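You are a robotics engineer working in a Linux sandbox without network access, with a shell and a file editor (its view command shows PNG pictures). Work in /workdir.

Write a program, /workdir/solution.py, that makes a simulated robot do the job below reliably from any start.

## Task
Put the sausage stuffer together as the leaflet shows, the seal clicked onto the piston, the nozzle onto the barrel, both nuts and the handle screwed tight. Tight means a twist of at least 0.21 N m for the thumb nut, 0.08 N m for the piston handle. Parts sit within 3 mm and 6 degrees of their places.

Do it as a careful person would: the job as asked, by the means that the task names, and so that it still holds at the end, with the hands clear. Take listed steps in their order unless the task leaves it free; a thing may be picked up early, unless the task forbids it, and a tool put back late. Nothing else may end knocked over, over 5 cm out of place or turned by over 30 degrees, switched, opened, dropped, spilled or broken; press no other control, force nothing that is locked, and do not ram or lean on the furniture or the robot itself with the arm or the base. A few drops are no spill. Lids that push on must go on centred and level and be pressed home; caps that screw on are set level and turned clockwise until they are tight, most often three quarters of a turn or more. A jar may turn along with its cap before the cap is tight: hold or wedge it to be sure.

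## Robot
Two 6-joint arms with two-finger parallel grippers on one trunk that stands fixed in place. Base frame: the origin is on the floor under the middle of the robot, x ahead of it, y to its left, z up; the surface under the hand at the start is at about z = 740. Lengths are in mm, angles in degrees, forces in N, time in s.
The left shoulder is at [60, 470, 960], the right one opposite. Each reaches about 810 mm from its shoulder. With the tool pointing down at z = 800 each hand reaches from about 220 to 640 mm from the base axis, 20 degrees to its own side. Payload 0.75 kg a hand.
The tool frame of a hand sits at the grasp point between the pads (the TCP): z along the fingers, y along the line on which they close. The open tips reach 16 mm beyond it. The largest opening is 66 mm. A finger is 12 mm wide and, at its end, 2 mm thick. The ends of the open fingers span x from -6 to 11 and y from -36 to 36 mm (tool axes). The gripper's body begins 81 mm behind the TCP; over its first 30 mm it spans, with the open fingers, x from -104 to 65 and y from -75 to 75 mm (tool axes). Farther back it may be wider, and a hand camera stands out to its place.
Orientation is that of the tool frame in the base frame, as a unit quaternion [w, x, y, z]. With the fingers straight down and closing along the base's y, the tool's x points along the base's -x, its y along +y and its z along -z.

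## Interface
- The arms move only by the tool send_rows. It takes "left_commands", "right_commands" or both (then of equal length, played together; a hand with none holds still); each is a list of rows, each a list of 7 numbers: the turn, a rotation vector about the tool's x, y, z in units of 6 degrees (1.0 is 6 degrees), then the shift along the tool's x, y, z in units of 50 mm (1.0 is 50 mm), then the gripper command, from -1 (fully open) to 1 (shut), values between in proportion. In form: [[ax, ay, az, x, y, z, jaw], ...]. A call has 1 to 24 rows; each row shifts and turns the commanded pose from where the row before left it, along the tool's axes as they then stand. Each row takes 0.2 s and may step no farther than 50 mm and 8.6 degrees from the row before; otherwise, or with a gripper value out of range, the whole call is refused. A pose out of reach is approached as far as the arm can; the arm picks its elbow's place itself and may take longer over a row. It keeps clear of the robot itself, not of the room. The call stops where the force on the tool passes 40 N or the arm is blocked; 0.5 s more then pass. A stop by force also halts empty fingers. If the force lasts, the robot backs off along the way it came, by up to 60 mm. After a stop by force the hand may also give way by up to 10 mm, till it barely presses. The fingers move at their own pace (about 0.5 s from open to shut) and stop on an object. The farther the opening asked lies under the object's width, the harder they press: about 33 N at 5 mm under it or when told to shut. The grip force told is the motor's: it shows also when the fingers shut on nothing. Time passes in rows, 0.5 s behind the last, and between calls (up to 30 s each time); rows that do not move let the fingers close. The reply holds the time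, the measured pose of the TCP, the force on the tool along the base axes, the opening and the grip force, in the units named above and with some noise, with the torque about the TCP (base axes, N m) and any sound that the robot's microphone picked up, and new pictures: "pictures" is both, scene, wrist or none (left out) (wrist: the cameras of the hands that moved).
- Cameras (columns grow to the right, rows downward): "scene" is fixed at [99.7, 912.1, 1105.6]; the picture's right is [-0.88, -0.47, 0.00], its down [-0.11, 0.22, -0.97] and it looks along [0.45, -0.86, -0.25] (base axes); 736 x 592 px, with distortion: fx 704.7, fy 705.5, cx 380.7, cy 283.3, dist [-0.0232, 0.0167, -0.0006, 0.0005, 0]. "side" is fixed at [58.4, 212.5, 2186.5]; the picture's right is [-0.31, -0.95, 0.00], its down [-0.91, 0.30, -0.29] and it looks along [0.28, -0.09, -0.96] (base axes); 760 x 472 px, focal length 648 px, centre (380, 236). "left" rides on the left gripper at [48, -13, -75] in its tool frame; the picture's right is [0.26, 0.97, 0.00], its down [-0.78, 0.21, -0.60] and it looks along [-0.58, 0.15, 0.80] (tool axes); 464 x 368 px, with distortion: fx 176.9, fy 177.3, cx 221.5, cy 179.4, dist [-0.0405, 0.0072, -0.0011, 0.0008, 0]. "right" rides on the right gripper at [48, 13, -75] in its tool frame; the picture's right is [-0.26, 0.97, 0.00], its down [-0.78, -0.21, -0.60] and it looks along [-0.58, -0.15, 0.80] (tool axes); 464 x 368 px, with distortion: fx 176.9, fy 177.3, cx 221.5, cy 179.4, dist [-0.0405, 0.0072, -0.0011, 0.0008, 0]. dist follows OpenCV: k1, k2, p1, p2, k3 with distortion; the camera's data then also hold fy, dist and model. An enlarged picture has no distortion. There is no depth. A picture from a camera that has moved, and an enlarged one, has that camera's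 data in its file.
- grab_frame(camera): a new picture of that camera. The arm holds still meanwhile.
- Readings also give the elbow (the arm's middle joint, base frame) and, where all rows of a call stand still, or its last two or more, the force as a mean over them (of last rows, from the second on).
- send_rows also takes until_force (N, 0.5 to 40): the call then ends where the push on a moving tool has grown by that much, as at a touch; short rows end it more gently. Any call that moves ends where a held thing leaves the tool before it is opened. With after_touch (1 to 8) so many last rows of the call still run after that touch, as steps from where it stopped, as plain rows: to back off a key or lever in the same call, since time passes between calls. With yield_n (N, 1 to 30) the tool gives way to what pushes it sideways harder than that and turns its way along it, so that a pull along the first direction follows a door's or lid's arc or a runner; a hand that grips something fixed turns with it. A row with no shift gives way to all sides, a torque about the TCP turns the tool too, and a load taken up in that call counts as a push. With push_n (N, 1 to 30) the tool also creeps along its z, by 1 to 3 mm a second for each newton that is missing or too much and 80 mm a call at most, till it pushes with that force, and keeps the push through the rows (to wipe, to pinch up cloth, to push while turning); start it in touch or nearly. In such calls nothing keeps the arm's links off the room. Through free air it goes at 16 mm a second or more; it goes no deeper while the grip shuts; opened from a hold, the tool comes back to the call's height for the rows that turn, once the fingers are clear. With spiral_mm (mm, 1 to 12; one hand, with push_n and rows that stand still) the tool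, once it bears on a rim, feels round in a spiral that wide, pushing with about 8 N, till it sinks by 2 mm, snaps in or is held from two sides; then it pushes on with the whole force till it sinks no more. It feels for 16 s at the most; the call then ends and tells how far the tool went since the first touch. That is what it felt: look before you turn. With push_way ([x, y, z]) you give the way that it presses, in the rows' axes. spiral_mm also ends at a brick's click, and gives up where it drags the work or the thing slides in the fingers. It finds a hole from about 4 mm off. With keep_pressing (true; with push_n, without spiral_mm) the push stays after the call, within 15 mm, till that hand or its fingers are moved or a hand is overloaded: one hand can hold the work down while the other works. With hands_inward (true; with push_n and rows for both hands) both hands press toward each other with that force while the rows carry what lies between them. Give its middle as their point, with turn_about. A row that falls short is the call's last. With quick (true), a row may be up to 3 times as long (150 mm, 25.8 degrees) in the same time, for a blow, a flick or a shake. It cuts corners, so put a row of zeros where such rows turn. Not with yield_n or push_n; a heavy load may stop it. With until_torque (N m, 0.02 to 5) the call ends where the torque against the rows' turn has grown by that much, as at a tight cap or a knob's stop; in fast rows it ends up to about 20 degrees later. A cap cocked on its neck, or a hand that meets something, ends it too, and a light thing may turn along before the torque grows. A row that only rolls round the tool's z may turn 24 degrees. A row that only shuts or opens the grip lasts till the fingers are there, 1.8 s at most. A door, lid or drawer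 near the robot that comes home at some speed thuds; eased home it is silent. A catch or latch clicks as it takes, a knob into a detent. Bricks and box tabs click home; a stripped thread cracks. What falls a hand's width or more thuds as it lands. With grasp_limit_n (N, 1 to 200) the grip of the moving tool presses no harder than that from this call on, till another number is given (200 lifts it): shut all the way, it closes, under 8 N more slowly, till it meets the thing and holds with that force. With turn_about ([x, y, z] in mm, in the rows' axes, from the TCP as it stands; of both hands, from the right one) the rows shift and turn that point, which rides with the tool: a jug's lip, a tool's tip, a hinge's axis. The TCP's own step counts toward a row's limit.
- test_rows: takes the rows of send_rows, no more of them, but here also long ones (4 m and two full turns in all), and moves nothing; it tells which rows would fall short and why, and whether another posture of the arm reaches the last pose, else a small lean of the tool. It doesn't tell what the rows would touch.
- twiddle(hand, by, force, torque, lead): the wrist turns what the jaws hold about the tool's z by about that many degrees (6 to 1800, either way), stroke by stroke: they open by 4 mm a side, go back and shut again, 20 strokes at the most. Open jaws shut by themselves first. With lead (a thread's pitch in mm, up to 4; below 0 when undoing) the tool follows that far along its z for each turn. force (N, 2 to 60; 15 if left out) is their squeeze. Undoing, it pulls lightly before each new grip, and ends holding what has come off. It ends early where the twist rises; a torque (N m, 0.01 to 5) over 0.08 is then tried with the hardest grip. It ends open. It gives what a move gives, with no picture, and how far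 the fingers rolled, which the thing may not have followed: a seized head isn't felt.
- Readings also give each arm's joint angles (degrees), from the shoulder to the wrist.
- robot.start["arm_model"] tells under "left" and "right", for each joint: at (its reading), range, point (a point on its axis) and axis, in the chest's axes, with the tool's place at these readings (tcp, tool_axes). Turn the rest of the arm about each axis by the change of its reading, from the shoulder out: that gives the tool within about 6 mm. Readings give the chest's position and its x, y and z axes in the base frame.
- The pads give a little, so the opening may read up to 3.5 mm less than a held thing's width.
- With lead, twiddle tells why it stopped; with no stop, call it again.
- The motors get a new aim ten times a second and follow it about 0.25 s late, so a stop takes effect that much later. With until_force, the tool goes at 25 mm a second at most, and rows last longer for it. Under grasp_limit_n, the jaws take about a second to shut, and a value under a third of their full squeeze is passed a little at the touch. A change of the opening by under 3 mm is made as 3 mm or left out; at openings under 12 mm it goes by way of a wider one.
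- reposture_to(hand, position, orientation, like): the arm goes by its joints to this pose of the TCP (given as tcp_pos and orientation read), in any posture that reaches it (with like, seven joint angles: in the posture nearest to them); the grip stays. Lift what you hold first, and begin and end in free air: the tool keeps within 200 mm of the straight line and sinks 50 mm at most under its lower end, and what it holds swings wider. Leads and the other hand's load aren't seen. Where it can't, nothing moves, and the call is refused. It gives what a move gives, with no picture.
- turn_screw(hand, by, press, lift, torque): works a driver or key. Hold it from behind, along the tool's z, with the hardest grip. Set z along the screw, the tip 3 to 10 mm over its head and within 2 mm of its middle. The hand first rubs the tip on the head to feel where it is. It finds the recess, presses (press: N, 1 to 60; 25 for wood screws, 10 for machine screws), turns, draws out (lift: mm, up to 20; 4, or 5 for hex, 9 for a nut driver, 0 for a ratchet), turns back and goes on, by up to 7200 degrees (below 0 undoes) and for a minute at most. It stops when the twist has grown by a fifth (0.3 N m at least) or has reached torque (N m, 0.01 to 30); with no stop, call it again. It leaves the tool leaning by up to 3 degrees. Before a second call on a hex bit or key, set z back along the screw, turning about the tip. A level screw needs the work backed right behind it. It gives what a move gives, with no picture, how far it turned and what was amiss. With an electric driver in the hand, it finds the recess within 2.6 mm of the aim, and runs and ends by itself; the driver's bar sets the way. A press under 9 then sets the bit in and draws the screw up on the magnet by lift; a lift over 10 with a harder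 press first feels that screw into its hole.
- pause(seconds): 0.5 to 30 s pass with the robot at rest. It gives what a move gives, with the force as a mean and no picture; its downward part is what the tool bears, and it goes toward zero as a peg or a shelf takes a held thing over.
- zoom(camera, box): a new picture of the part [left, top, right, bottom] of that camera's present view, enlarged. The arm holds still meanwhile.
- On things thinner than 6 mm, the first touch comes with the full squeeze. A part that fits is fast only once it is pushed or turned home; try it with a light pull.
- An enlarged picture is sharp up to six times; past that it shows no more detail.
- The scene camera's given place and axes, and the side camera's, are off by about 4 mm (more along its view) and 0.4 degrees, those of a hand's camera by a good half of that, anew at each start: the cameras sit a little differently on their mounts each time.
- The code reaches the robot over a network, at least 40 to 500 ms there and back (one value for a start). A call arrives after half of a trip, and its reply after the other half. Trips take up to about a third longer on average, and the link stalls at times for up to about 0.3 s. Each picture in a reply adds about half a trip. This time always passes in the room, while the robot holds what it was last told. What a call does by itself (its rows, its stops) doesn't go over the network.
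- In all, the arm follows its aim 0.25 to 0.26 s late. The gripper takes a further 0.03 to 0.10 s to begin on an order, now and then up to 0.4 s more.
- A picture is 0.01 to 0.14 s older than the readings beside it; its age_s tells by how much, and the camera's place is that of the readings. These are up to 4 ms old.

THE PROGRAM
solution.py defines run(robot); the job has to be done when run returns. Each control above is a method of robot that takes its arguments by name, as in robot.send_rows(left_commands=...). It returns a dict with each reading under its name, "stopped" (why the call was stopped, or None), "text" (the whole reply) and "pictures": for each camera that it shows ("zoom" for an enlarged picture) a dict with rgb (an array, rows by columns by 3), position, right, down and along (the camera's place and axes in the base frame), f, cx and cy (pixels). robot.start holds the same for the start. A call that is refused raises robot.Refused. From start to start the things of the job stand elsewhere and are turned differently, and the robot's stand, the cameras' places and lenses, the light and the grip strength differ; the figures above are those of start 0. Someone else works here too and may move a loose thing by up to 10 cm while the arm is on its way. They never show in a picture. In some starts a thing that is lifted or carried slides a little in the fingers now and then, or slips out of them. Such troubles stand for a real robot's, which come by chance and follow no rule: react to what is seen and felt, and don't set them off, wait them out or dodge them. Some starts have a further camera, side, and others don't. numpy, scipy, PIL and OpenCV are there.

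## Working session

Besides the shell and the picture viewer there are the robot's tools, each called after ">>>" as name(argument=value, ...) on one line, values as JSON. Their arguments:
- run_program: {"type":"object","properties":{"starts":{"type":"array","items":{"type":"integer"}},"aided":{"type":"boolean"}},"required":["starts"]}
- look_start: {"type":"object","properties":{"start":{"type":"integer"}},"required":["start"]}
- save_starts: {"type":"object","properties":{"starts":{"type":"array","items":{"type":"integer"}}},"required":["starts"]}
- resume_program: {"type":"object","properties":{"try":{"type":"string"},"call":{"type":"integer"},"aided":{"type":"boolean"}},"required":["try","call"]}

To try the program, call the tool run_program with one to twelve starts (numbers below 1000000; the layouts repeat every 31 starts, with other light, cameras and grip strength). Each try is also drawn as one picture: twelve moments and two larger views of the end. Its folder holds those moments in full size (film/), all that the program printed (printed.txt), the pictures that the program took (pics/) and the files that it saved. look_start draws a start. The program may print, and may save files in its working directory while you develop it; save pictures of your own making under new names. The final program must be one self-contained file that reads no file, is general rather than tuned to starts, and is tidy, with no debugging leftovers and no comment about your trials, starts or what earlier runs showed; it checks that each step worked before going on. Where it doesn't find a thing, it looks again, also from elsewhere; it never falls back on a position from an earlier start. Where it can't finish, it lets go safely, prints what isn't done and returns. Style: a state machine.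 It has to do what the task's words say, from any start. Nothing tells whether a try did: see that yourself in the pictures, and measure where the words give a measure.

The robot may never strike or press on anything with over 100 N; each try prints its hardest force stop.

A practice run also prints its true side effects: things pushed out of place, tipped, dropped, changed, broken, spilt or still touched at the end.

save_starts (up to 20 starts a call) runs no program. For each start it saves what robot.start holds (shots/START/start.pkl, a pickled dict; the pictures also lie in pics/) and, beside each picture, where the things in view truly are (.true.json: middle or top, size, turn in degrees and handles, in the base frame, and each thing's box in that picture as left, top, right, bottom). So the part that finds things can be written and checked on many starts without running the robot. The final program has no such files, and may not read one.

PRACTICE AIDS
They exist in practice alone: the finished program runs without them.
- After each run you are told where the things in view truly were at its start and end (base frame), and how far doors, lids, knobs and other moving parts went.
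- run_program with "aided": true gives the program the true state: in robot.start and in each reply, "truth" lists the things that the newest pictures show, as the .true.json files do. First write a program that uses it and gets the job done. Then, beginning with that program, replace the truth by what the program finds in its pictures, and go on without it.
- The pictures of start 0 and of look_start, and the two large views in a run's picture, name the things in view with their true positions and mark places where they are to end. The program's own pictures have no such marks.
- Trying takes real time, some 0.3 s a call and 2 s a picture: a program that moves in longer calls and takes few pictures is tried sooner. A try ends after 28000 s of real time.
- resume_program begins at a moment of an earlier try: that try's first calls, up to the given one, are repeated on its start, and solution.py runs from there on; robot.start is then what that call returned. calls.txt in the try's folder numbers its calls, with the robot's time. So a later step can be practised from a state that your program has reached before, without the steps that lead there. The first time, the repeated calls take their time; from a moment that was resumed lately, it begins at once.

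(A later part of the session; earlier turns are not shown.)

```bash
cd /workdir && cat src/job.py
```

```text
from fitting import *

# ------------------------------------------------------- the state machine

STATE_OF = {"barrel": "BARREL", "nozzle": "NOZZLE", "seal": "SEAL", "piston": "PISTON", "bridge": "BRIDGE",
            NUTS[0]: "NUT", NUTS[1]: "NUT", "handle": "HANDLE"}
BESIDE = {"left": ("barrel", "nozzle", NUTS[0]), "right": ("piston", "bridge", "seal", "handle", NUTS[1])}
MIDDLE = region((440, 0), (130, 230))
WHOLE_TABLE = [region((420, y), (220, 170)) for y in (0, 300, -300, 520, -520)]
MOST_TROUBLES, MOST_DRAGS = 16, 9


class OutOfReach(NoWay):
    """A part can't be brought to its seat with the base where it is."""


class Job(Hands):
    """Each state does one step, checks it, and returns the next state."""

    def __init__(self, robot):
        super().__init__(robot)
        self.done, self.troubles, self.drags, self.surveyed = set(), Counter(), 0, False
        self.states = {"SURVEY": self.survey, "BASE": self.site_base, "BARREL": self.fit_barrel,
                       "NOZZLE": self.fit_nozzle, "SEAL": self.fit_seal, "PISTON": self.fit_piston,
                       "BRIDGE": self.fit_bridge, "NUT": self.fit_screw, "HANDLE": self.fit_screw,
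                       "CHECK": self.check, "RECOVER": self.recover, "GIVE UP": self.give_up}

    def run(self, state="SURVEY"):
        while state != "END":
            print(state)
            try:
                state = self.states[state]()
            except Exception as trouble:
                print("trouble:", trouble)
                state = self.after_trouble(state, trouble)
        print("not done: " + ", ".join(self.todo) if self.todo else "the stuffer is together")

    def after_trouble(self, state, trouble):
        self.troubles[state] += 1
        if state == "GIVE UP":
            return "END"
        self.world.dead_ends += getattr(trouble, "dead_ends", ())
        if self.troubles[state] > 6 or sum(self.troubles.values()) > MOST_TROUBLES:
            return "GIVE UP"
        return "BASE" if isinstance(trouble, OutOfReach) and state != "BASE" and self.troubles[state] % 2 else "RECOVER"

    @property
    def todo(self):
        return [name for name in LOOSE_PARTS if name not in self.done]

    def next_step(self, finished=None):
        if finished:
            self.done.add(finished)
            self.world.dead_ends = []
        return STATE_OF[self.todo[0]] if self.todo else "CHECK"

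    # Finding things

    def search(self, names, areas, any_way_up=False):
        """Look in the given areas first, then all over the table."""
        for area, views in [(area, 3) for area in areas] + [(area, 2) for area in WHOLE_TABLE]:
            if self.find(names, area, views, any_way_up):
                return
            any_way_up = True
        raise Trouble("not found: " + ", ".join(name for name in names if name not in self.world.parts))

    def calibrate(self, hand):
        """Learn an arm's errors from the base and from its own fingers."""
        points, earlier = ball(self.world.pose("base")[:3, 3] + 50 * UP, 110), []
        self.look(hand, [hand])
        while len(earlier) < 4 and self.overview(points, None, earlier, [hand]) == hand:
            if self.look(hand, ["base"]):
                return
        self.world.forget("base")
        raise Trouble(f"the {hand} camera doesn't see the base")

    def survey(self):
        world = self.world
        for hand, arm in self.arms.items():
            self.withdraw(hand, max(TABLE + 300 - arm.pose[2, 3], 1), up=True)
        for hand in sorted(SIDE, key=lambda hand: -SIDE[hand] * self.arms[hand].pose[1, 3]):
            self.park(hand)
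        if "base" not in world.parts:
            self.scan("scene", ["base"], MIDDLE, cover(MIDDLE, 110), False)
            self.search(["base"], [MIDDLE])
        for hand, side in SIDE.items():
            self.calibrate(hand)
            tray = hand + " tray"
            if not self.find([tray], region(world.pose("base")[:2, 3] + (-35, 340 * side), (100, 85)), 4):
                raise Trouble(f"the {tray} is not found")
            self.find(BESIDE[hand], region(world.pose(tray)[:2, 3] - (10, 45 * side), (190, 205)))
        self.search(LOOSE_PARTS, [region(world.pose("base")[:2, 3], (200, 220))])
        self.surveyed = True
        return "BASE"

    # Placing the base

    def site_base(self):
        for hand, arm in self.arms.items():
            if arm.holding:
                self.put_away(hand)
        _, goal, drag = Siting(self.world).plan() if self.drags < MOST_DRAGS else (None, None, None)
        if drag is None:
            return self.next_step()
        self.drags += 1
        for name in drag.blockers[:1]:
            swept = self.world
            for k, T in enumerate([*drag.move.way[::3], drag.move.way[-1], goal]):
                swept = swept.imagine(f"{k} base", T)
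            spots = Planner(swept).spots(name)
            moves = Planner(self.world.imagine("base", goal)).moves(name, 3, Planner(self.world), spots)
            if not moves:
                raise NoWay(f"the {name} can't be moved out of the base's way")
            self.relay(name, moves[0])
        if not drag.blockers:
            self.drag(drag)
        return "BASE"

    # Fitting the parts

    def bring(self, name):
        """Fetch a part, by way of other places if need be, and hold it before its seat."""
        for hand, arm in self.arms.items():
            if arm.holding and (arm.holding != name or self.troubles[STATE_OF[name]] % 2 == 0):
                self.put_away(hand)
        for _ in range(8):
            try:
                insertion = self.carry_on(name) if self.holder(name) else self.fetch(name)
            except OutOfReach:
                raise
            except NoWay as trouble:
                print("planning again:", trouble)
                self.world.dead_ends += trouble.dead_ends
                continue
            if insertion:
                return insertion
        raise Trouble(f"the {name} could not be fetched")

    def fetch(self, name):
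        """Make the first move with a part. If it sits part way in its seat, it is only taken hold of."""
        world, planner = self.world, Planner(self.world)
        moves = planner.moves(name) or planner.detour(name)
        if not moves:
            move = name == "barrel" and rank(world.pose(name)) == 1 and planner.swivel()
            if not move:
                raise OutOfReach(f"the {name} can't be brought to its place")
            return self.swivel(move)
        if len(moves) > 1:
            return self.relay(name, moves[0])
        if not is_within(world, name, JOINTS[kind_of(name)].entry):
            return self.take(name, moves[0])
        self.take(name, moves[0], 0)
        return Insertion(self, moves[0].hand, nearest_seat(world, name))

    def carry_on(self, name):
        """Carry a held part to its seat, or put it down if the hand can't take it there."""
        world, hand, joint, planner = self.world, self.holder(name), JOINTS[kind_of(name)], Planner(self.world)
        ways = planner.ways_in(name)
        wound = -SIDE[hand] * world.postures(hand, ways[:, -1] @ inv(world.locals[name]))[:, 5]
        way = planner.onward(hand, ways, joint.mating, np.nan_to_num(wound + 160) / 25 * (kind_of(name) in SCREWS))
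        if way is None:
            world.dead_ends += [(hand, T) for T in ways[:1, -1] @ inv(world.locals[name])]
        if way is None or (kind_of(name) in SCREWS and tilt_of(world.locals[name]) < 155):
            return self.put_away(hand)
        insertion = Insertion(self, hand, inv(world.pose(joint.target)) @ way[-1])
        insertion.arrive()
        return insertion

    def is_seated(self, name):
        """See whether a part sits in its place."""
        world, joint = self.world, JOINTS[kind_of(name)]
        world.loosen(name, (1.5, 1.5, 2, 1, 1, 2))
        needed = np.maximum(joint.precision, (0.7, 0.7, 0.8, 1, 1, 1))
        seen = self.measure(name, joint.target, np.eye(4), needed, free=self.free_hands())
        return seen and is_within(world, name, 2.5)

    def leave(self, insertion, distance=50.0):
        """Let go of a fitted part and check it."""
        world, name = self.world, insertion.name
        self.let_go(insertion.hand, insertion.joint.target)
        self.withdraw(insertion.hand, distance)
        world.put(name, insertion.seat, EXACT, insertion.joint.target)
        world.loosen("base", 0.5 * np.array(NUDGED))
        if not (self.is_seated(name) or self.is_seated(name)):
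            world.attach(name, None)
            raise Trouble(f"the {name} is not in its seat")
        return self.next_step(name)

    def fit_barrel(self):
        insertion = self.bring("barrel")
        insertion.enter(insertion.joint.entry)
        insertion.sink(3)
        return self.leave(insertion)

    def fit_nozzle(self):
        insertion = self.bring("nozzle")
        insertion.enter(insertion.joint.entry)
        snaps = self.snaps
        for down in (0.2, 0.5):
            for force in (5, 10, 13, 16, 19, 22, 25):
                if self.snaps == snaps and insertion.height > -4:
                    insertion.push(0, force, down * force)
            insertion.arm.push(insertion.arm.pose)
            if self.snaps > snaps:
                return self.leave(insertion)
            self.world.loosen("base", NUDGED)
            self.check_load(insertion.hand)
            insertion.measure(0, (0.7, 0.7, 0.7, 99, 1, 1))
        insertion.arm.push(insertion.tool(insertion.joint.entry + 10))
        raise Trouble("the nozzle does not click on")

    def fit_seal(self):
        if self.holder("seal") or misfit(self.world, "seal")[1] > 25:
            insertion = self.bring("seal")
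            insertion.line_up(insertion.joint.entry)
            self.lay_seal(insertion)
        elif not self.seal_is_centred():
            self.centre_seal()
        self.world.attach("seal", "piston")
        for _ in range(3):
            if self.press_seal():
                return self.next_step("seal")
        raise Trouble("the seal does not click on")

    def seal_is_centred(self):
        """Whether the seal lies squarely enough round the piston's head to be pressed home."""
        out, beside, askew = misfit(self.world, "seal")
        return out < 0 and beside < 2 and askew < 11

    def lay_seal(self, insertion):
        """Lower the seal, which is round the piston's rod, onto its head."""
        insertion.arm.glide(insertion.tool(22), 10)
        self.check_load(insertion.hand)
        insertion.line_up(3, (0.4, 0.4, 0.5, 0.7, 0.7, 99))
        insertion.push(0)
        insertion.settle(0, 1)
        self.let_go(insertion.hand, "piston", 8)
        insertion.arm.glide(shift(z=15) @ insertion.arm.pose)
        self.withdraw(insertion.hand)

    def centre_seal(self):
        """Lift a seal that lies askew on the piston's head and lay it down again, or else nudge it."""
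        piston, seat = self.world.pose("piston"), nearest_seat(self.world, "seal")
        ways = [[piston @ shift(z=height) @ seat @ rz(angle) for height in (22, 0)] for angle in (0, 20, -20)]
        move = Planner(self.world).choose("seal", ways, ASKEW_GRASPS, ["piston"], extra=np.array([0, 2, 2]))
        if move is None:
            return self.nudge_seal()
        self.take("seal", move, 25)
        self.lay_seal(Insertion(self, move.hand, inv(piston) @ move.way[-1]))

    def nudge_seal(self):
        """Push the seal towards the piston's middle with the shut fingers."""
        world = self.world
        off = (world.pose("seal") - world.pose("piston"))[:3, 3] * (1, 1, 0)
        turn = rz(bearing(off) - yaw_of(world.pose("seal")))
        move = Planner(world).take("seal", [g._replace(pose=turn @ g.pose) for g in SEAL_NUDGES])
        if move is None:
            raise NoWay("there is no room to centre the seal")
        self.approach("seal", move)
        arm, room = self.arms[move.hand], Room(world, move.hand)
        start, others = arm.pose, set(room.names) - {"seal"}
        free = next((x for x in range(15) if room.finger_room(frame(-x * unit(off)) @ start, 0, others) < 0), 15)
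        arm.push(frame(-(free + 2) * unit(off) - off) @ start, step=2)
        arm.push(start)
        self.withdraw(move.hand)

    def see_seal(self):
        """Check that the seal lies round the piston's head. Returns its height there."""
        world = self.world
        world.loosen("piston", (1.5, 1.5, 0.1, 0.1, 0.1, 2))
        world.put("seal", shift(z=FLANGE + 1.5) @ rz(yaw_of(world.locals["seal"])), (1.5, 1.5, 4, 4, 4, 1), "piston")
        near = ball(apply(world.pose("piston"), (0, 0, HUB_TOP)), 50)
        seen = self.measure("seal", "piston", np.eye(4), (0.4, 0.4, 0.3, 0.7, 0.7, 99), near, self.free_hands())
        if not (seen and self.seal_is_centred()):
            world.forget("seal")
            raise Trouble("the seal is not on the piston")
        return world.locals["seal"][2, 3]

    def press_seal(self):
        """Press the seal down with both fingertips. Returns whether it clicked home."""
        world, snaps = self.world, self.snaps
        self.see_seal()
        move = Planner(world).take("seal", [g._replace(cost=RANDOM.uniform(0, 1)) for g in SEAL_PRESSES])
        if move is None:
            raise NoWay("there is no room to press the seal")
        arm = self.arms[move.hand]

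        def tool(height):
            seal = shift(z=FLANGE + height - PRESS_GAP) @ rz(yaw_of(world.locals["seal"]))
            return world.pose("piston") @ seal @ move.grasp.pose

        self.park(OTHER[move.hand])
        self.go(move.hand, tool(22) @ shift(z=-BACK_OFF), move.grasp.opening)
        self.look(move.hand, ["piston", "seal"], ball(apply(world.pose("piston"), (0, 0, 40)), 60))
        arm.glide(tool(20))
        self.look(move.hand, ["piston", "seal"], ball(apply(world.pose("piston"), (0, 0, HUB_TOP)), 45))
        arm.settle(tool(14), 1, loose=UP)
        arm.push(tool(6))
        arm.settle(tool(5), 0.8, loose=UP, tries=3)
        for force in (0, 6, 12, 17, 22, 26):
            if self.snaps == snaps:
                arm.push(tool(0), -force * UP)
        arm.push(tool(22))
        self.withdraw(move.hand)
        return self.see_seal() < FLANGE + (1.5 if self.snaps > snaps else 0.4)

    def fit_piston(self):
        insertion = self.bring("piston")
        insertion.enter(insertion.joint.entry)
        insertion.sink(5)
        return self.leave(insertion)

    def fit_bridge(self):
        insertion = self.bring("bridge")
        seat = insertion.seat
        rod = apply(self.world.relative("piston", "base")[0], (0, 0, ROD_TOP))
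        insertion.seat = shift(rod[0], rod[1]) @ seat
        insertion.line_up(insertion.joint.entry)
        insertion.enter(rod[2] - POST_SHOULDER)
        insertion.seat = seat
        insertion.enter(STUD_TOP - POST_SHOULDER, (0.35, 0.35, 1, 0.5, 0.5, 0.25))
        insertion.sink(3)
        return self.leave(insertion, 70)

    def fit_screw(self):
        world, name = self.world, self.todo[0]
        screw = SCREWS[kind_of(name)]
        if not self.holder(name) and is_within(world, name, JOINTS[kind_of(name)].entry + 2):
            world.attach(name, JOINTS[kind_of(name)].target)
            move = Planner(world).take(name, GRASPS[kind_of(name)], back_off=HOVER)
            if move is None:
                raise OutOfReach(f"the {name} can't be reached on its stud")
            self.park(OTHER[move.hand])
            self.go(move.hand, world.pose(name) @ move.grasp.pose @ shift(z=-26), screw.opening)
            screwing = Screwing(self, move.hand, name)
        else:
            insertion = self.bring(name)
            insertion.start_thread()
            self.let_go(insertion.hand, insertion.joint.target)
            insertion.arm.jaws(screw.opening)
            screwing = Screwing(self, insertion.hand, name)
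            screwing.advance(0)
        world.screwing = screwing.hand
        screwing.run_down()
        screwing.tighten()
        world.screwing = None
        if not is_within(world, name, 2.5):
            raise Trouble(f"the {name} is tight, but not in its place")
        return self.next_step(name)

    def check(self):
        """Look the finished stuffer over, and take the hands away."""
        for name in ("nozzle", "bridge", *NUTS, "handle"):
            if not (self.is_seated(name) or self.is_seated(name)):
                self.done.discard(name)
                raise Trouble(f"the {name} is not in its place any more")
        for hand in SIDE:
            self.park(hand)
        return "END"

    # Troubles

    def clear_hands(self):
        """Open the empty hands, and take both away from the work."""
        for arm in self.arms.values():
            arm.push(arm.pose)
            if not arm.holding and arm.width < 1:
                arm.jaws(arm.opening + 10)
        self.world.screwing = None
        for hand, arm in self.arms.items():
            if Room(self.world, hand).clearance(arm.q, arm.opening, arm.load) < 15:
                self.withdraw(hand, up=bool(arm.holding))
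        for hand in sorted(SIDE, key=lambda hand: -SIDE[hand] * self.arms[hand].pose[1, 3]):
            self.park(hand)
            if self.arms[hand].is_free:
                self.arms[hand].jaws(WIDEST)

    def review(self, name):
        """Look whether a part is where the model has it, and forget it if it is not."""
        world, earlier = self.world, []
        points = ball(apply(world.pose(name), MESH[kind_of(name)].middle), MESH[kind_of(name)].radius + 20)
        for camera in [*self.free_hands(), "scene", None, None]:
            if camera is None:
                camera = self.overview(points, None, earlier)
            elif self.visible(camera, points).mean() < 0.6:
                continue
            fit = self.look(camera, [name], slack=(2, 2, 2, 2, 2, 20) if world.parents[name] else SHOVED).get(name)
            if fit and fit.score > (0.8 if name == "seal" else SURE):
                return
        world.forget(name)

    def find_in_seat(self, name):
        """Look whether a part that was lost near its seat has come to lie in it or over it."""
        world, joint = self.world, JOINTS.get(kind_of(name))
        if joint is None or joint.target not in world.parts:
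            return False
        (out, beside, _), last = misfit(world, name), world.locals[name]
        if beside < 25 and -30 < out < joint.entry + 60:
            low, high = (-9, 3) if name == "seal" else (0, np.clip(out, 4, joint.entry))
            world.put(name, frame((low + high) / 2 * joint.out) @ nearest_seat(world, name),
                      np.r_[1 + (high - low) / 3 * joint.out, 1.5, 1.5, 1.5], joint.target)
            self.review(name)
        if name not in world.parts:
            world.locals[name] = last
        return name in world.parts

    def start_afresh(self, name):
        """Give up what the model says about a part that keeps making trouble."""
        if self.holder(name):
            self.put_away(self.holder(name))
            self.clear_hands()
        self.world.forget(name)

    def recover(self):
        """Clear the hands, see where everything is, and go on with the first step that is not done."""
        world = self.world
        self.clear_hands()
        if not self.surveyed:
            return "SURVEY"
        for name in ("base", *self.todo):
            if name in self.todo[:1] and self.troubles[STATE_OF[name]] % 3 == 2:
                self.start_afresh(name)
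            elif name in world.parts and not self.holder(name):
                self.review(name)
            if name not in world.parts and world.parents[name] is None and not self.find_in_seat(name):
                self.search([name], [region(world.locals[name][:3, 3], (140, 140))], name != "base")
        return self.next_step() if self.done else "BASE"

    def give_up(self):
        self.clear_hands()
        for hand, arm in self.arms.items():
            if arm.holding:
                self.put_away(hand)
                self.park(hand)
        return "END"


def run(robot):
    Job(robot).run()
```

```bash
cd /workdir && cat src/hands.py src/fitting.py
```

```text
from find import *

# ---------------------------------------------------- taking and letting go

HARDEST = 200
# The pull on a post that moves the base, across and along the line of the posts, and the lift that eases it (N).
DRAG_FORCES, DRAG_LIFT = np.array([9.0, 15.0, 1.0]), 6.0


class Hands(Finder):
    """Taking, carrying and putting down."""

    def holder(self, name):
        return next((hand for hand, arm in self.arms.items() if arm.holding == name), None)

    def free_hands(self):
        return [hand for hand, arm in self.arms.items() if arm.is_free]

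    def go_near(self, hand, goals, opening=None):
        """Travel to the first of some poses that is in reach and clear, or else to the last."""
        arm, room = self.arms[hand], Room(self.world, hand, other_arm=False)
        for T in goals[:-1]:
            q = self.world.postures(hand, T)
            if strain(q) < 12 and room.clearance(q, opening or arm.opening, arm.load, T=T) > 6:
                return self.go(hand, T, opening)
        return self.go(hand, goals[-1], opening)

    def withdraw(self, hand, distance=50.0, up=False):
        """Move straight out of a tight place by the clearest way: along the fingers if need be, or upwards."""
        arm, room, options = self.arms[hand], Room(self.world, hand), []
        back, inward = -arm.pose[:3, 2], heading(bearing(shoulder(hand) - arm.pose[:3, 3]))
        ways = [UP, UP + back, back] if up else [back, UP + back, UP]
        for k, way in enumerate([*ways, UP + 0.4 * inward, UP + inward]):
            try:
                path = arm.line(frame(distance * unit(way)) @ arm.pose, 10)
            except NoWay:
                continue
            options.append((k - sum(min(room.clearance(q, arm.opening, arm.load), 3) for q in path), k, path))
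        if not options or not arm.follow(arm.claim(min(options)[2])):
            raise Trouble(f"the {hand} hand can't draw back")

    def approach(self, name, move):
        """Bring the fingers to their place at a part, with looks at it on the way."""
        world, hand, grasp, arm = self.world, move.hand, move.grasp, self.arms[move.hand]

        def tool(back):
            return world.pose(name) @ grasp.pose @ shift(z=-back)

        def watch(slack):
            if not self.look(hand, [name], slack=slack):
                raise Trouble(f"the {name} is not where it was")

        if OTHER[hand] in self.free_hands():
            self.park(OTHER[hand])
        self.go_near(hand, [tool(110), tool(80), tool(BACK_OFF)], grasp.opening)
        watch(SHOVED)
        if not Planner(world).take(name, [grasp], [hand]):
            raise NoWay(f"the {name} can't be taken as planned")
        self.go(hand, tool(BACK_OFF))
        watch(SHOVED)
        arm.glide(tool(28))
        arm.settle(tool(28), 1.5)
        watch(None)
        arm.glide(tool(0), 7)
        arm.settle(tool(0), 0.8)

    def reach_for(self, name, move):
        """Close the fingers on a part."""
        grasp, arm = move.grasp, self.arms[move.hand]
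        self.approach(name, move)
        arm.grip(HARDEST)
        if abs(arm.opening - grasp.width + 1) > 4 or arm.opening < grasp.width / 2:
            arm.jaws(grasp.opening)
            raise Trouble(f"the fingers did not close on the {name}", (move.hand, arm.pose))

    def take(self, name, move, lift=40):
        """Pick a part up."""
        world, hand, arm = self.world, move.hand, self.arms[move.hand]
        self.reach_for(name, move)
        held = world.relative(name, hand)[0]
        world.put(name, shift(y=-(held @ move.grasp.pose)[1, 3]) @ held, EXACT, hand)
        world.loosen(name, (1.2, 0.8, 1.2, 3, 3, 3), world.pivot(name))
        arm.holding, arm.held_width = name, arm.opening
        if lift:
            self.withdraw(hand, lift, up=True)
        self.check_load(hand)

    def check_load(self, hand):
        """See how the held part sits in the fingers now."""
        world, name = self.world, self.arms[hand].holding
        world.loosen(name, CREPT, world.pivot(name))
        if not self.look(hand, [name], slack=SLID):
            world.loosen(name, SLID, world.pivot(name))
            if not self.measure(name, hand, np.eye(4), (1.5, 1.5, 1.5, 9, 9, 9), free=self.free_hands(), slack=SLID):
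                raise Trouble(f"the {name} can't be seen in the hand")

    def let_go(self, hand, parent, widest=22.0):
        """Open the fingers as far as there is room for; the part now rests on `parent`."""
        arm = self.arms[hand]
        name, arm.holding = arm.holding, None
        self.world.attach(name, parent)
        room = Room(self.world, hand, table_weight=0)
        widths = [min(arm.opening + more, WIDEST) for more in (8, 12, 17, 22) if more <= widest]
        arm.jaws(max(widths, key=lambda width: room.clearance(arm.q, width) + 0.05 * width))

    def put_down(self, hand, spot):
        """Set the held part down at a pose on the table or a tray."""
        world, arm, name = self.world, self.arms[hand], self.arms[hand].holding

        def tool(rise):
            return shift(z=rise) @ spot @ inv(world.relative(name, hand)[0])

        self.go_near(hand, [tool(80), tool(55), tool(30)])
        self.check_load(hand)
        self.go(hand, tool(30))
        self.check_load(hand)
        arm.glide(tool(6))
        arm.settle(tool(5), 1.5)
        arm.push(tool(-2), -2 * UP, until_force=20)
        arm.push(arm.pose)
        self.let_go(hand, None)
        self.withdraw(hand)
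        world.put(name, spot, EXACT)
        world.loosen(name, (3, 3, 0.3, 0.5, 0.5, 5), world.pivot(name))
        if not self.look(hand, [name], slack=SHOVED):
            raise Trouble(f"the {name} did not stay where it was put")

    def put_away(self, hand):
        """Set the held part down at any free place, if it can be, at one that it can be fitted from."""
        name, planner = self.arms[hand].holding, Planner(self.world)
        spots = planner.spots(name, any_way_up=True)
        extra = np.minimum(planner.prospects(name, spots)[0], 10) + 5 * np.array([rank(T) for T in spots])
        extra += np.linalg.norm(spots[:, :3, 3] - self.arms[hand].pose[:3, 3], axis=1) / 200
        way = planner.onward(hand, np.stack([shift(z=30) @ spots, spots], 1), extra=extra)
        if way is None:
            raise NoWay(f"there is no place to put the {name} down")
        self.put_down(hand, way[-1])

    def relay(self, name, move):
        self.take(name, move)
        self.put_down(move.hand, move.way[-1])

    def swivel(self, move):
        """Slide the lying barrel round by its outlet."""
        world, arm = self.world, self.arms[move.hand]
        planned = world.pose("barrel")
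        self.take("barrel", move, 0)
        held = inv(planned) @ arm.pose
        for T in move.way:
            arm.glide(shift(z=6) @ T @ held)
        arm.push(move.way[-1] @ held)
        self.let_go(move.hand, None)
        self.withdraw(move.hand)
        world.loosen("barrel", (4, 4, 2, 3, 3, 4), world.pivot("barrel"))
        if not self.look(move.hand, ["barrel"], slack=SHOVED):
            raise Trouble("the barrel did not stay where it was slid to")

    def drag(self, drag):
        """Draw the base along by one of its posts."""
        world, hand, arm = self.world, drag.move.hand, self.arms[drag.move.hand]
        planned, post = world.pose("base"), shift(y=drag.post)
        self.reach_for("base", drag.move)
        start, held = world.pose("base"), inv(world.pose("base")) @ arm.pose
        way = start @ inv(planned) @ drag.move.way
        course, path, pulls = (way[-1] @ post - start @ post)[:3, 3], [], []
        for a, b in zip([start, *way], way):
            path += [arm.solve(blend(a, b, s) @ held, path[-1] if path else None) for s in (0.5, 1)]
            pulls += [b[:3, :3] @ (DRAG_FORCES * unit(DRAG_FORCES * (course @ b[:3, :3]))) + DRAG_LIFT * UP] * 2
        arm.follow(path[:1] * 3 + path, [share * pulls[0] for share in (0.3, 0.6, 0.9)] + pulls)
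        arm.push(arm.pose)
        reached = arm.pose @ inv(held)
        middle = apply(reached, post[:3, 3])
        world.put("base", shift(middle[0], middle[1], TABLE) @ rz(yaw_of(reached)) @ inv(post), EXACT)
        world.loosen("base", (3, 3, 0.2, 0.2, 0.2, 3 + len(way)), post)
        arm.jaws(drag.move.grasp.opening)
        self.look("scene", ["base"])
        self.withdraw(hand, 65)
        if not self.measure("base", hand, np.eye(4), (1.5, 1.5, 1.5, 1, 1, 0.7), free=[hand]):
            raise Trouble("the base is not where it was drawn to")
from hands import *

# ------------------------------------------------------ fitting and screwing

Screw = namedtuple("Screw", "landmark caught grip period rise opening squeeze press snug tight")
# The part that it is seen against, the height at which its thread has caught, the TCP's height over the thread's
# mouth, the turn between two grips, how far the fingers rise to turn back, their opening, their squeeze and push (N),
# the growth in twist that ends a stroke, and the twist to read when tight, the wrist's friction included (N m).
SCREWS = {"nut": Screw("base", 6, 22, 60, 0, 44, 15, 0, 0.15, 0.45),
          "handle": Screw("bridge", 3.5, 24, 180, 26, 46, HARDEST, 10, 0.1, 0.24)}
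PITCH, WRIST_RANGE = 1.25, 158.0


def nearest_seat(world, name):
    T = world.relative(name, JOINTS[kind_of(name)].target)[0]
    return min(JOINTS[kind_of(name)].seats, key=lambda seat: np.linalg.norm(untwist(inv(seat) @ T)))


def misfit(world, name):
    """How far a part is out of its nearest seat and beside it (mm), and how much askew (degrees)."""
    joint, seat = JOINTS[kind_of(name)], nearest_seat(world, name)
    T = world.relative(name, joint.target)[0]
    off, askew = (T - seat)[:3, 3], untwist(inv(seat) @ T)[3:][np.array(joint.precision[3:]) < 90]
    return off @ joint.out, np.linalg.norm(cross(off, joint.out)), np.linalg.norm(askew)


def is_within(world, name, distance):
    """Whether a part is in line with its seat, and no farther out of it than that."""
    out, beside, askew = misfit(world, name)
    return -6 < out < distance and beside < 6 and askew < 7


class Insertion:
    """A held part on its way into a seat. Heights are distances out of the seat."""

    def __init__(self, hands, hand, seat):
        self.hands, self.world, self.hand, self.arm, self.seat = hands, hands.world, hand, hands.arms[hand], seat
        self.name = self.arm.holding
        self.joint = JOINTS[kind_of(self.name)]
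        self.facing = yaw_of(self.world.pose(self.joint.target))

    def place(self, height):
        """Where the part is to be. How the piston is found to be turned doesn't matter for what goes onto it."""
        T = self.world.pose(self.joint.target)
        if self.joint.target == "piston":
            T = T @ rz(self.facing - yaw_of(T))
        return T @ frame(height * self.joint.out) @ self.seat

    def tool(self, height, spin=0.0):
        return self.place(height) @ rz(spin) @ inv(self.world.relative(self.name, self.hand)[0])

    @property
    def height(self):
        return (self.world.relative(self.name, self.joint.target)[0] - self.seat)[:3, 3] @ self.joint.out

    @property
    def inward(self):
        return -self.world.pose(self.joint.target)[:3, :3] @ self.joint.out

    def arrive(self):
        """Carry the part to just outside its seat, and make sure on the way that the target is still there."""
        hands, hover = self.hands, self.joint.entry + HOVER
        hands.go_near(self.hand, [shift(z=rise) @ self.tool(hover) for rise in (110, 70, 35, 0)])
        hands.check_load(self.hand)
        if not hands.measure(self.joint.target, self.hand, np.eye(4), (4, 4, 4, 9, 9, 99), free=hands.free_hands()):
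            raise Trouble(f"the {self.joint.target} is not where it was")
        hands.go(self.hand, self.tool(hover))
        hands.check_load(self.hand)

    def measure(self, height, precision):
        """See how the part stands to its target. If it isn't seen where it is thought to be, it may have slid."""
        near = ball(self.place(height)[:3, 3], self.joint.span)
        for play in (0.4 * np.array(CREPT), SLID):
            self.world.loosen(self.name, play, self.world.pivot(self.name))
            if self.hands.measure(self.name, self.joint.target, np.eye(4), precision, near, self.hands.free_hands()):
                return
        raise Trouble(f"the {self.name} and the {self.joint.target} can't be seen together")

    def settle(self, height, tolerance):
        self.arm.settle(self.tool(height), tolerance, self.world.relative(self.name, self.hand)[0][:3, 3], self.inward)

    def line_up(self, gate, precision=None):
        """Bring the part, by sight, exactly before the place where it meets its target."""
        for gap_left in (10, 5):
            self.arm.glide(self.tool(gate + gap_left))
            self.measure(gate, precision or self.joint.precision)
        self.settle(gate + 3, 0.6)

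    def push(self, height, force=0.0, down=0.0, **options):
        self.arm.push(self.tool(height), force * self.inward - down * UP, step=5, **options)

    def hangs(self, gate):
        """Whether the part has stopped at about a height, allowing for what the hand gives under its push."""
        return self.height + max(-self.arm.force @ self.inward, 0) / 3 > gate - 3.5

    def enter(self, gate, precision=None):
        """Line the part up and slip it past the place where it may hang."""
        for attempt in range(4):
            self.line_up(gate, precision)
            self.push(gate - 6, 2)
            if self.hangs(gate):
                self.push(gate - 6, 6)
            if self.hangs(gate) and attempt:
                way = self.arm.pose[:3, :3].T @ self.inward
                self.arm.play([self.arm.aim], push_n=6, spiral_mm=3, push_way=[float(x) for x in way])
            if not self.hangs(gate):
                self.hands.check_load(self.hand)
                if self.height <= gate - 2:
                    return
            self.arm.push(self.tool(gate + 6))
            self.hands.check_load(self.hand)
        raise Trouble(f"the {self.name} won't go onto the {self.joint.target}")

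    def sink(self, force):
        """Lower the part onto its seat, and see that it is there."""
        for harder in (1, 2.5):
            self.push(-1, harder * force, until_force=12 + 6 * harder)
            self.hands.check_load(self.hand)
            if self.height < 2.5:
                self.arm.push(self.arm.pose)
                return
        self.arm.push(self.tool(self.joint.entry + 6))
        raise Trouble(f"the {self.name} stops short of its seat")

    def start_thread(self):
        """Set a threaded part on its stud and give it the first turn, about the stud's axis."""
        caught = SCREWS[kind_of(self.name)].caught
        self.line_up(self.joint.entry)
        self.push(caught, 3)
        if self.height < caught - 1:
            self.arm.push(self.tool(self.joint.entry + 6))
            raise Trouble(f"the {self.name} has missed its stud")
        angle, path = 0, [self.arm.q]
        while angle < 280 and -SIDE[self.hand] * path[-1][5] < WRIST_RANGE - 14:
            angle += 7
            try:
                path.append(self.arm.solve(self.tool(caught, -angle), path[-1]))
            except NoWay:
                break
        self.arm.follow(self.arm.claim(path), [3 * self.inward] * len(path))
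        self.arm.push(self.arm.pose)


class Screwing:
    """Turns a nut or the handle that sits on its stud down until it is tight."""

    def __init__(self, hands, hand, name):
        self.hands, self.world, self.hand, self.arm, self.name = hands, hands.world, hand, hands.arms[hand], name
        self.joint, self.screw = JOINTS[kind_of(name)], SCREWS[kind_of(name)]
        self.seat = nearest_seat(self.world, name)[:3, 3]

    @property
    def height(self):
        return self.world.locals[self.name][2, 3] - self.seat[2]

    @property
    def wound(self):
        """The wrist's angle, growing clockwise."""
        return -SIDE[self.hand] * self.arm.q[5]

    def upright(self, rise=0.0):
        """The tool as it is turned now, but squarely over the part."""
        T = self.world.pose(self.name)
        return frame(T[:3, 3] + (self.screw.grip + rise) * UP, swing(self.arm.pose[:3, 2], -UP) @ self.arm.pose[:3, :3])

    def advance(self, angle):
        """Take in that the part has been turned on by an angle."""
        height = max(self.height - angle * PITCH / 360, -0.5)
        T = frame(self.seat + height * UP) @ rz(yaw_of(self.world.locals[self.name]) - angle)
        self.world.put(self.name, T, (0.6, 0.6, 0.8, 1.2, 1.2, 6), self.joint.target)

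    def look(self):
        near = ball(self.world.pose(self.name)[:3, 3], 1.3 * self.joint.span)
        if not self.hands.measure(self.name, self.screw.landmark, np.eye(4), (0.8, 0.8, 0.7, 9, 9, 3), near,
                                  self.hands.free_hands()):
            raise Trouble(f"the {self.name} is not on its stud")

    def regrip(self, start, force):
        """Turn the open hand back to about the wrist's angle `start` and grip the part squarely."""
        arm, screw = self.arm, self.screw
        if screw.rise:
            arm.glide(self.upright(screw.rise))
        square = yaw_of(self.upright()) - yaw_of(self.world.pose(self.name) @ GRASPS[kind_of(self.name)][0].pose)
        arm.roll(start - self.wound + (square - start + self.wound) % screw.period)
        self.look()
        square = yaw_of(self.upright()) - yaw_of(self.world.pose(self.name) @ GRASPS[kind_of(self.name)][0].pose)
        goal = self.upright() @ rz((square + screw.period / 2) % screw.period - screw.period / 2)
        arm.glide(goal)
        arm.settle(goal, 1.0, loose=UP)
        arm.grip(force)
        if abs(arm.opening - GRASPS[kind_of(self.name)][0].width) > 5:
            arm.jaws(screw.opening)
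            raise Trouble(f"the fingers did not close on the {self.name}")

    def stroke(self, turning, press):
        """Press, turn by the given function, and let go. Returns what the function does."""
        arm, before = self.arm, self.wound
        if press:
            arm.push(arm.pose, -press * UP)
        result = turning()
        angle = self.wound - before
        arm.push(arm.pose)
        arm.jaws(self.screw.opening)
        self.advance(angle)
        return result

    def run_down(self):
        """Turn the part lightly until it bears on its seat."""
        jams, low = 0, 0
        for _ in range(int(3600 / max(self.screw.period, 250 - 70 * bool(self.screw.rise))) + 4):
            self.regrip(-WRIST_RANGE, self.screw.squeeze)
            press = max(self.screw.press * (self.height < 2), 3 * (self.height > self.screw.caught))
            low += self.height < 0.3
            free = self.stroke(lambda: self.arm.roll(WRIST_RANGE - self.wound, until_torque=self.screw.snug), press)
            jams += not free
            if (not free and self.height < 1.5) or low > 3:
                return
            if jams > 4:
                break
        raise Trouble(f"the {self.name} does not run down its thread")

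    def wrench(self):
        """Turn in small steps until the twist that is read says tight."""
        twists = [0.0]
        while len(twists) < 25 and min(twists[-2:]) < self.screw.tight:
            self.arm.roll(2.5 if twists[-1] > 0.6 * self.screw.tight else 6)
            twists.append(self.arm.torque[2])
        return min(twists[-2:]) >= self.screw.tight

    def tighten(self):
        for _ in range(3):
            self.regrip(-120, HARDEST)
            if self.stroke(self.wrench, 2 * self.screw.press):
                self.hands.withdraw(self.hand)
                self.look()
                return
        raise Trouble(f"the {self.name} does not get tight")
```

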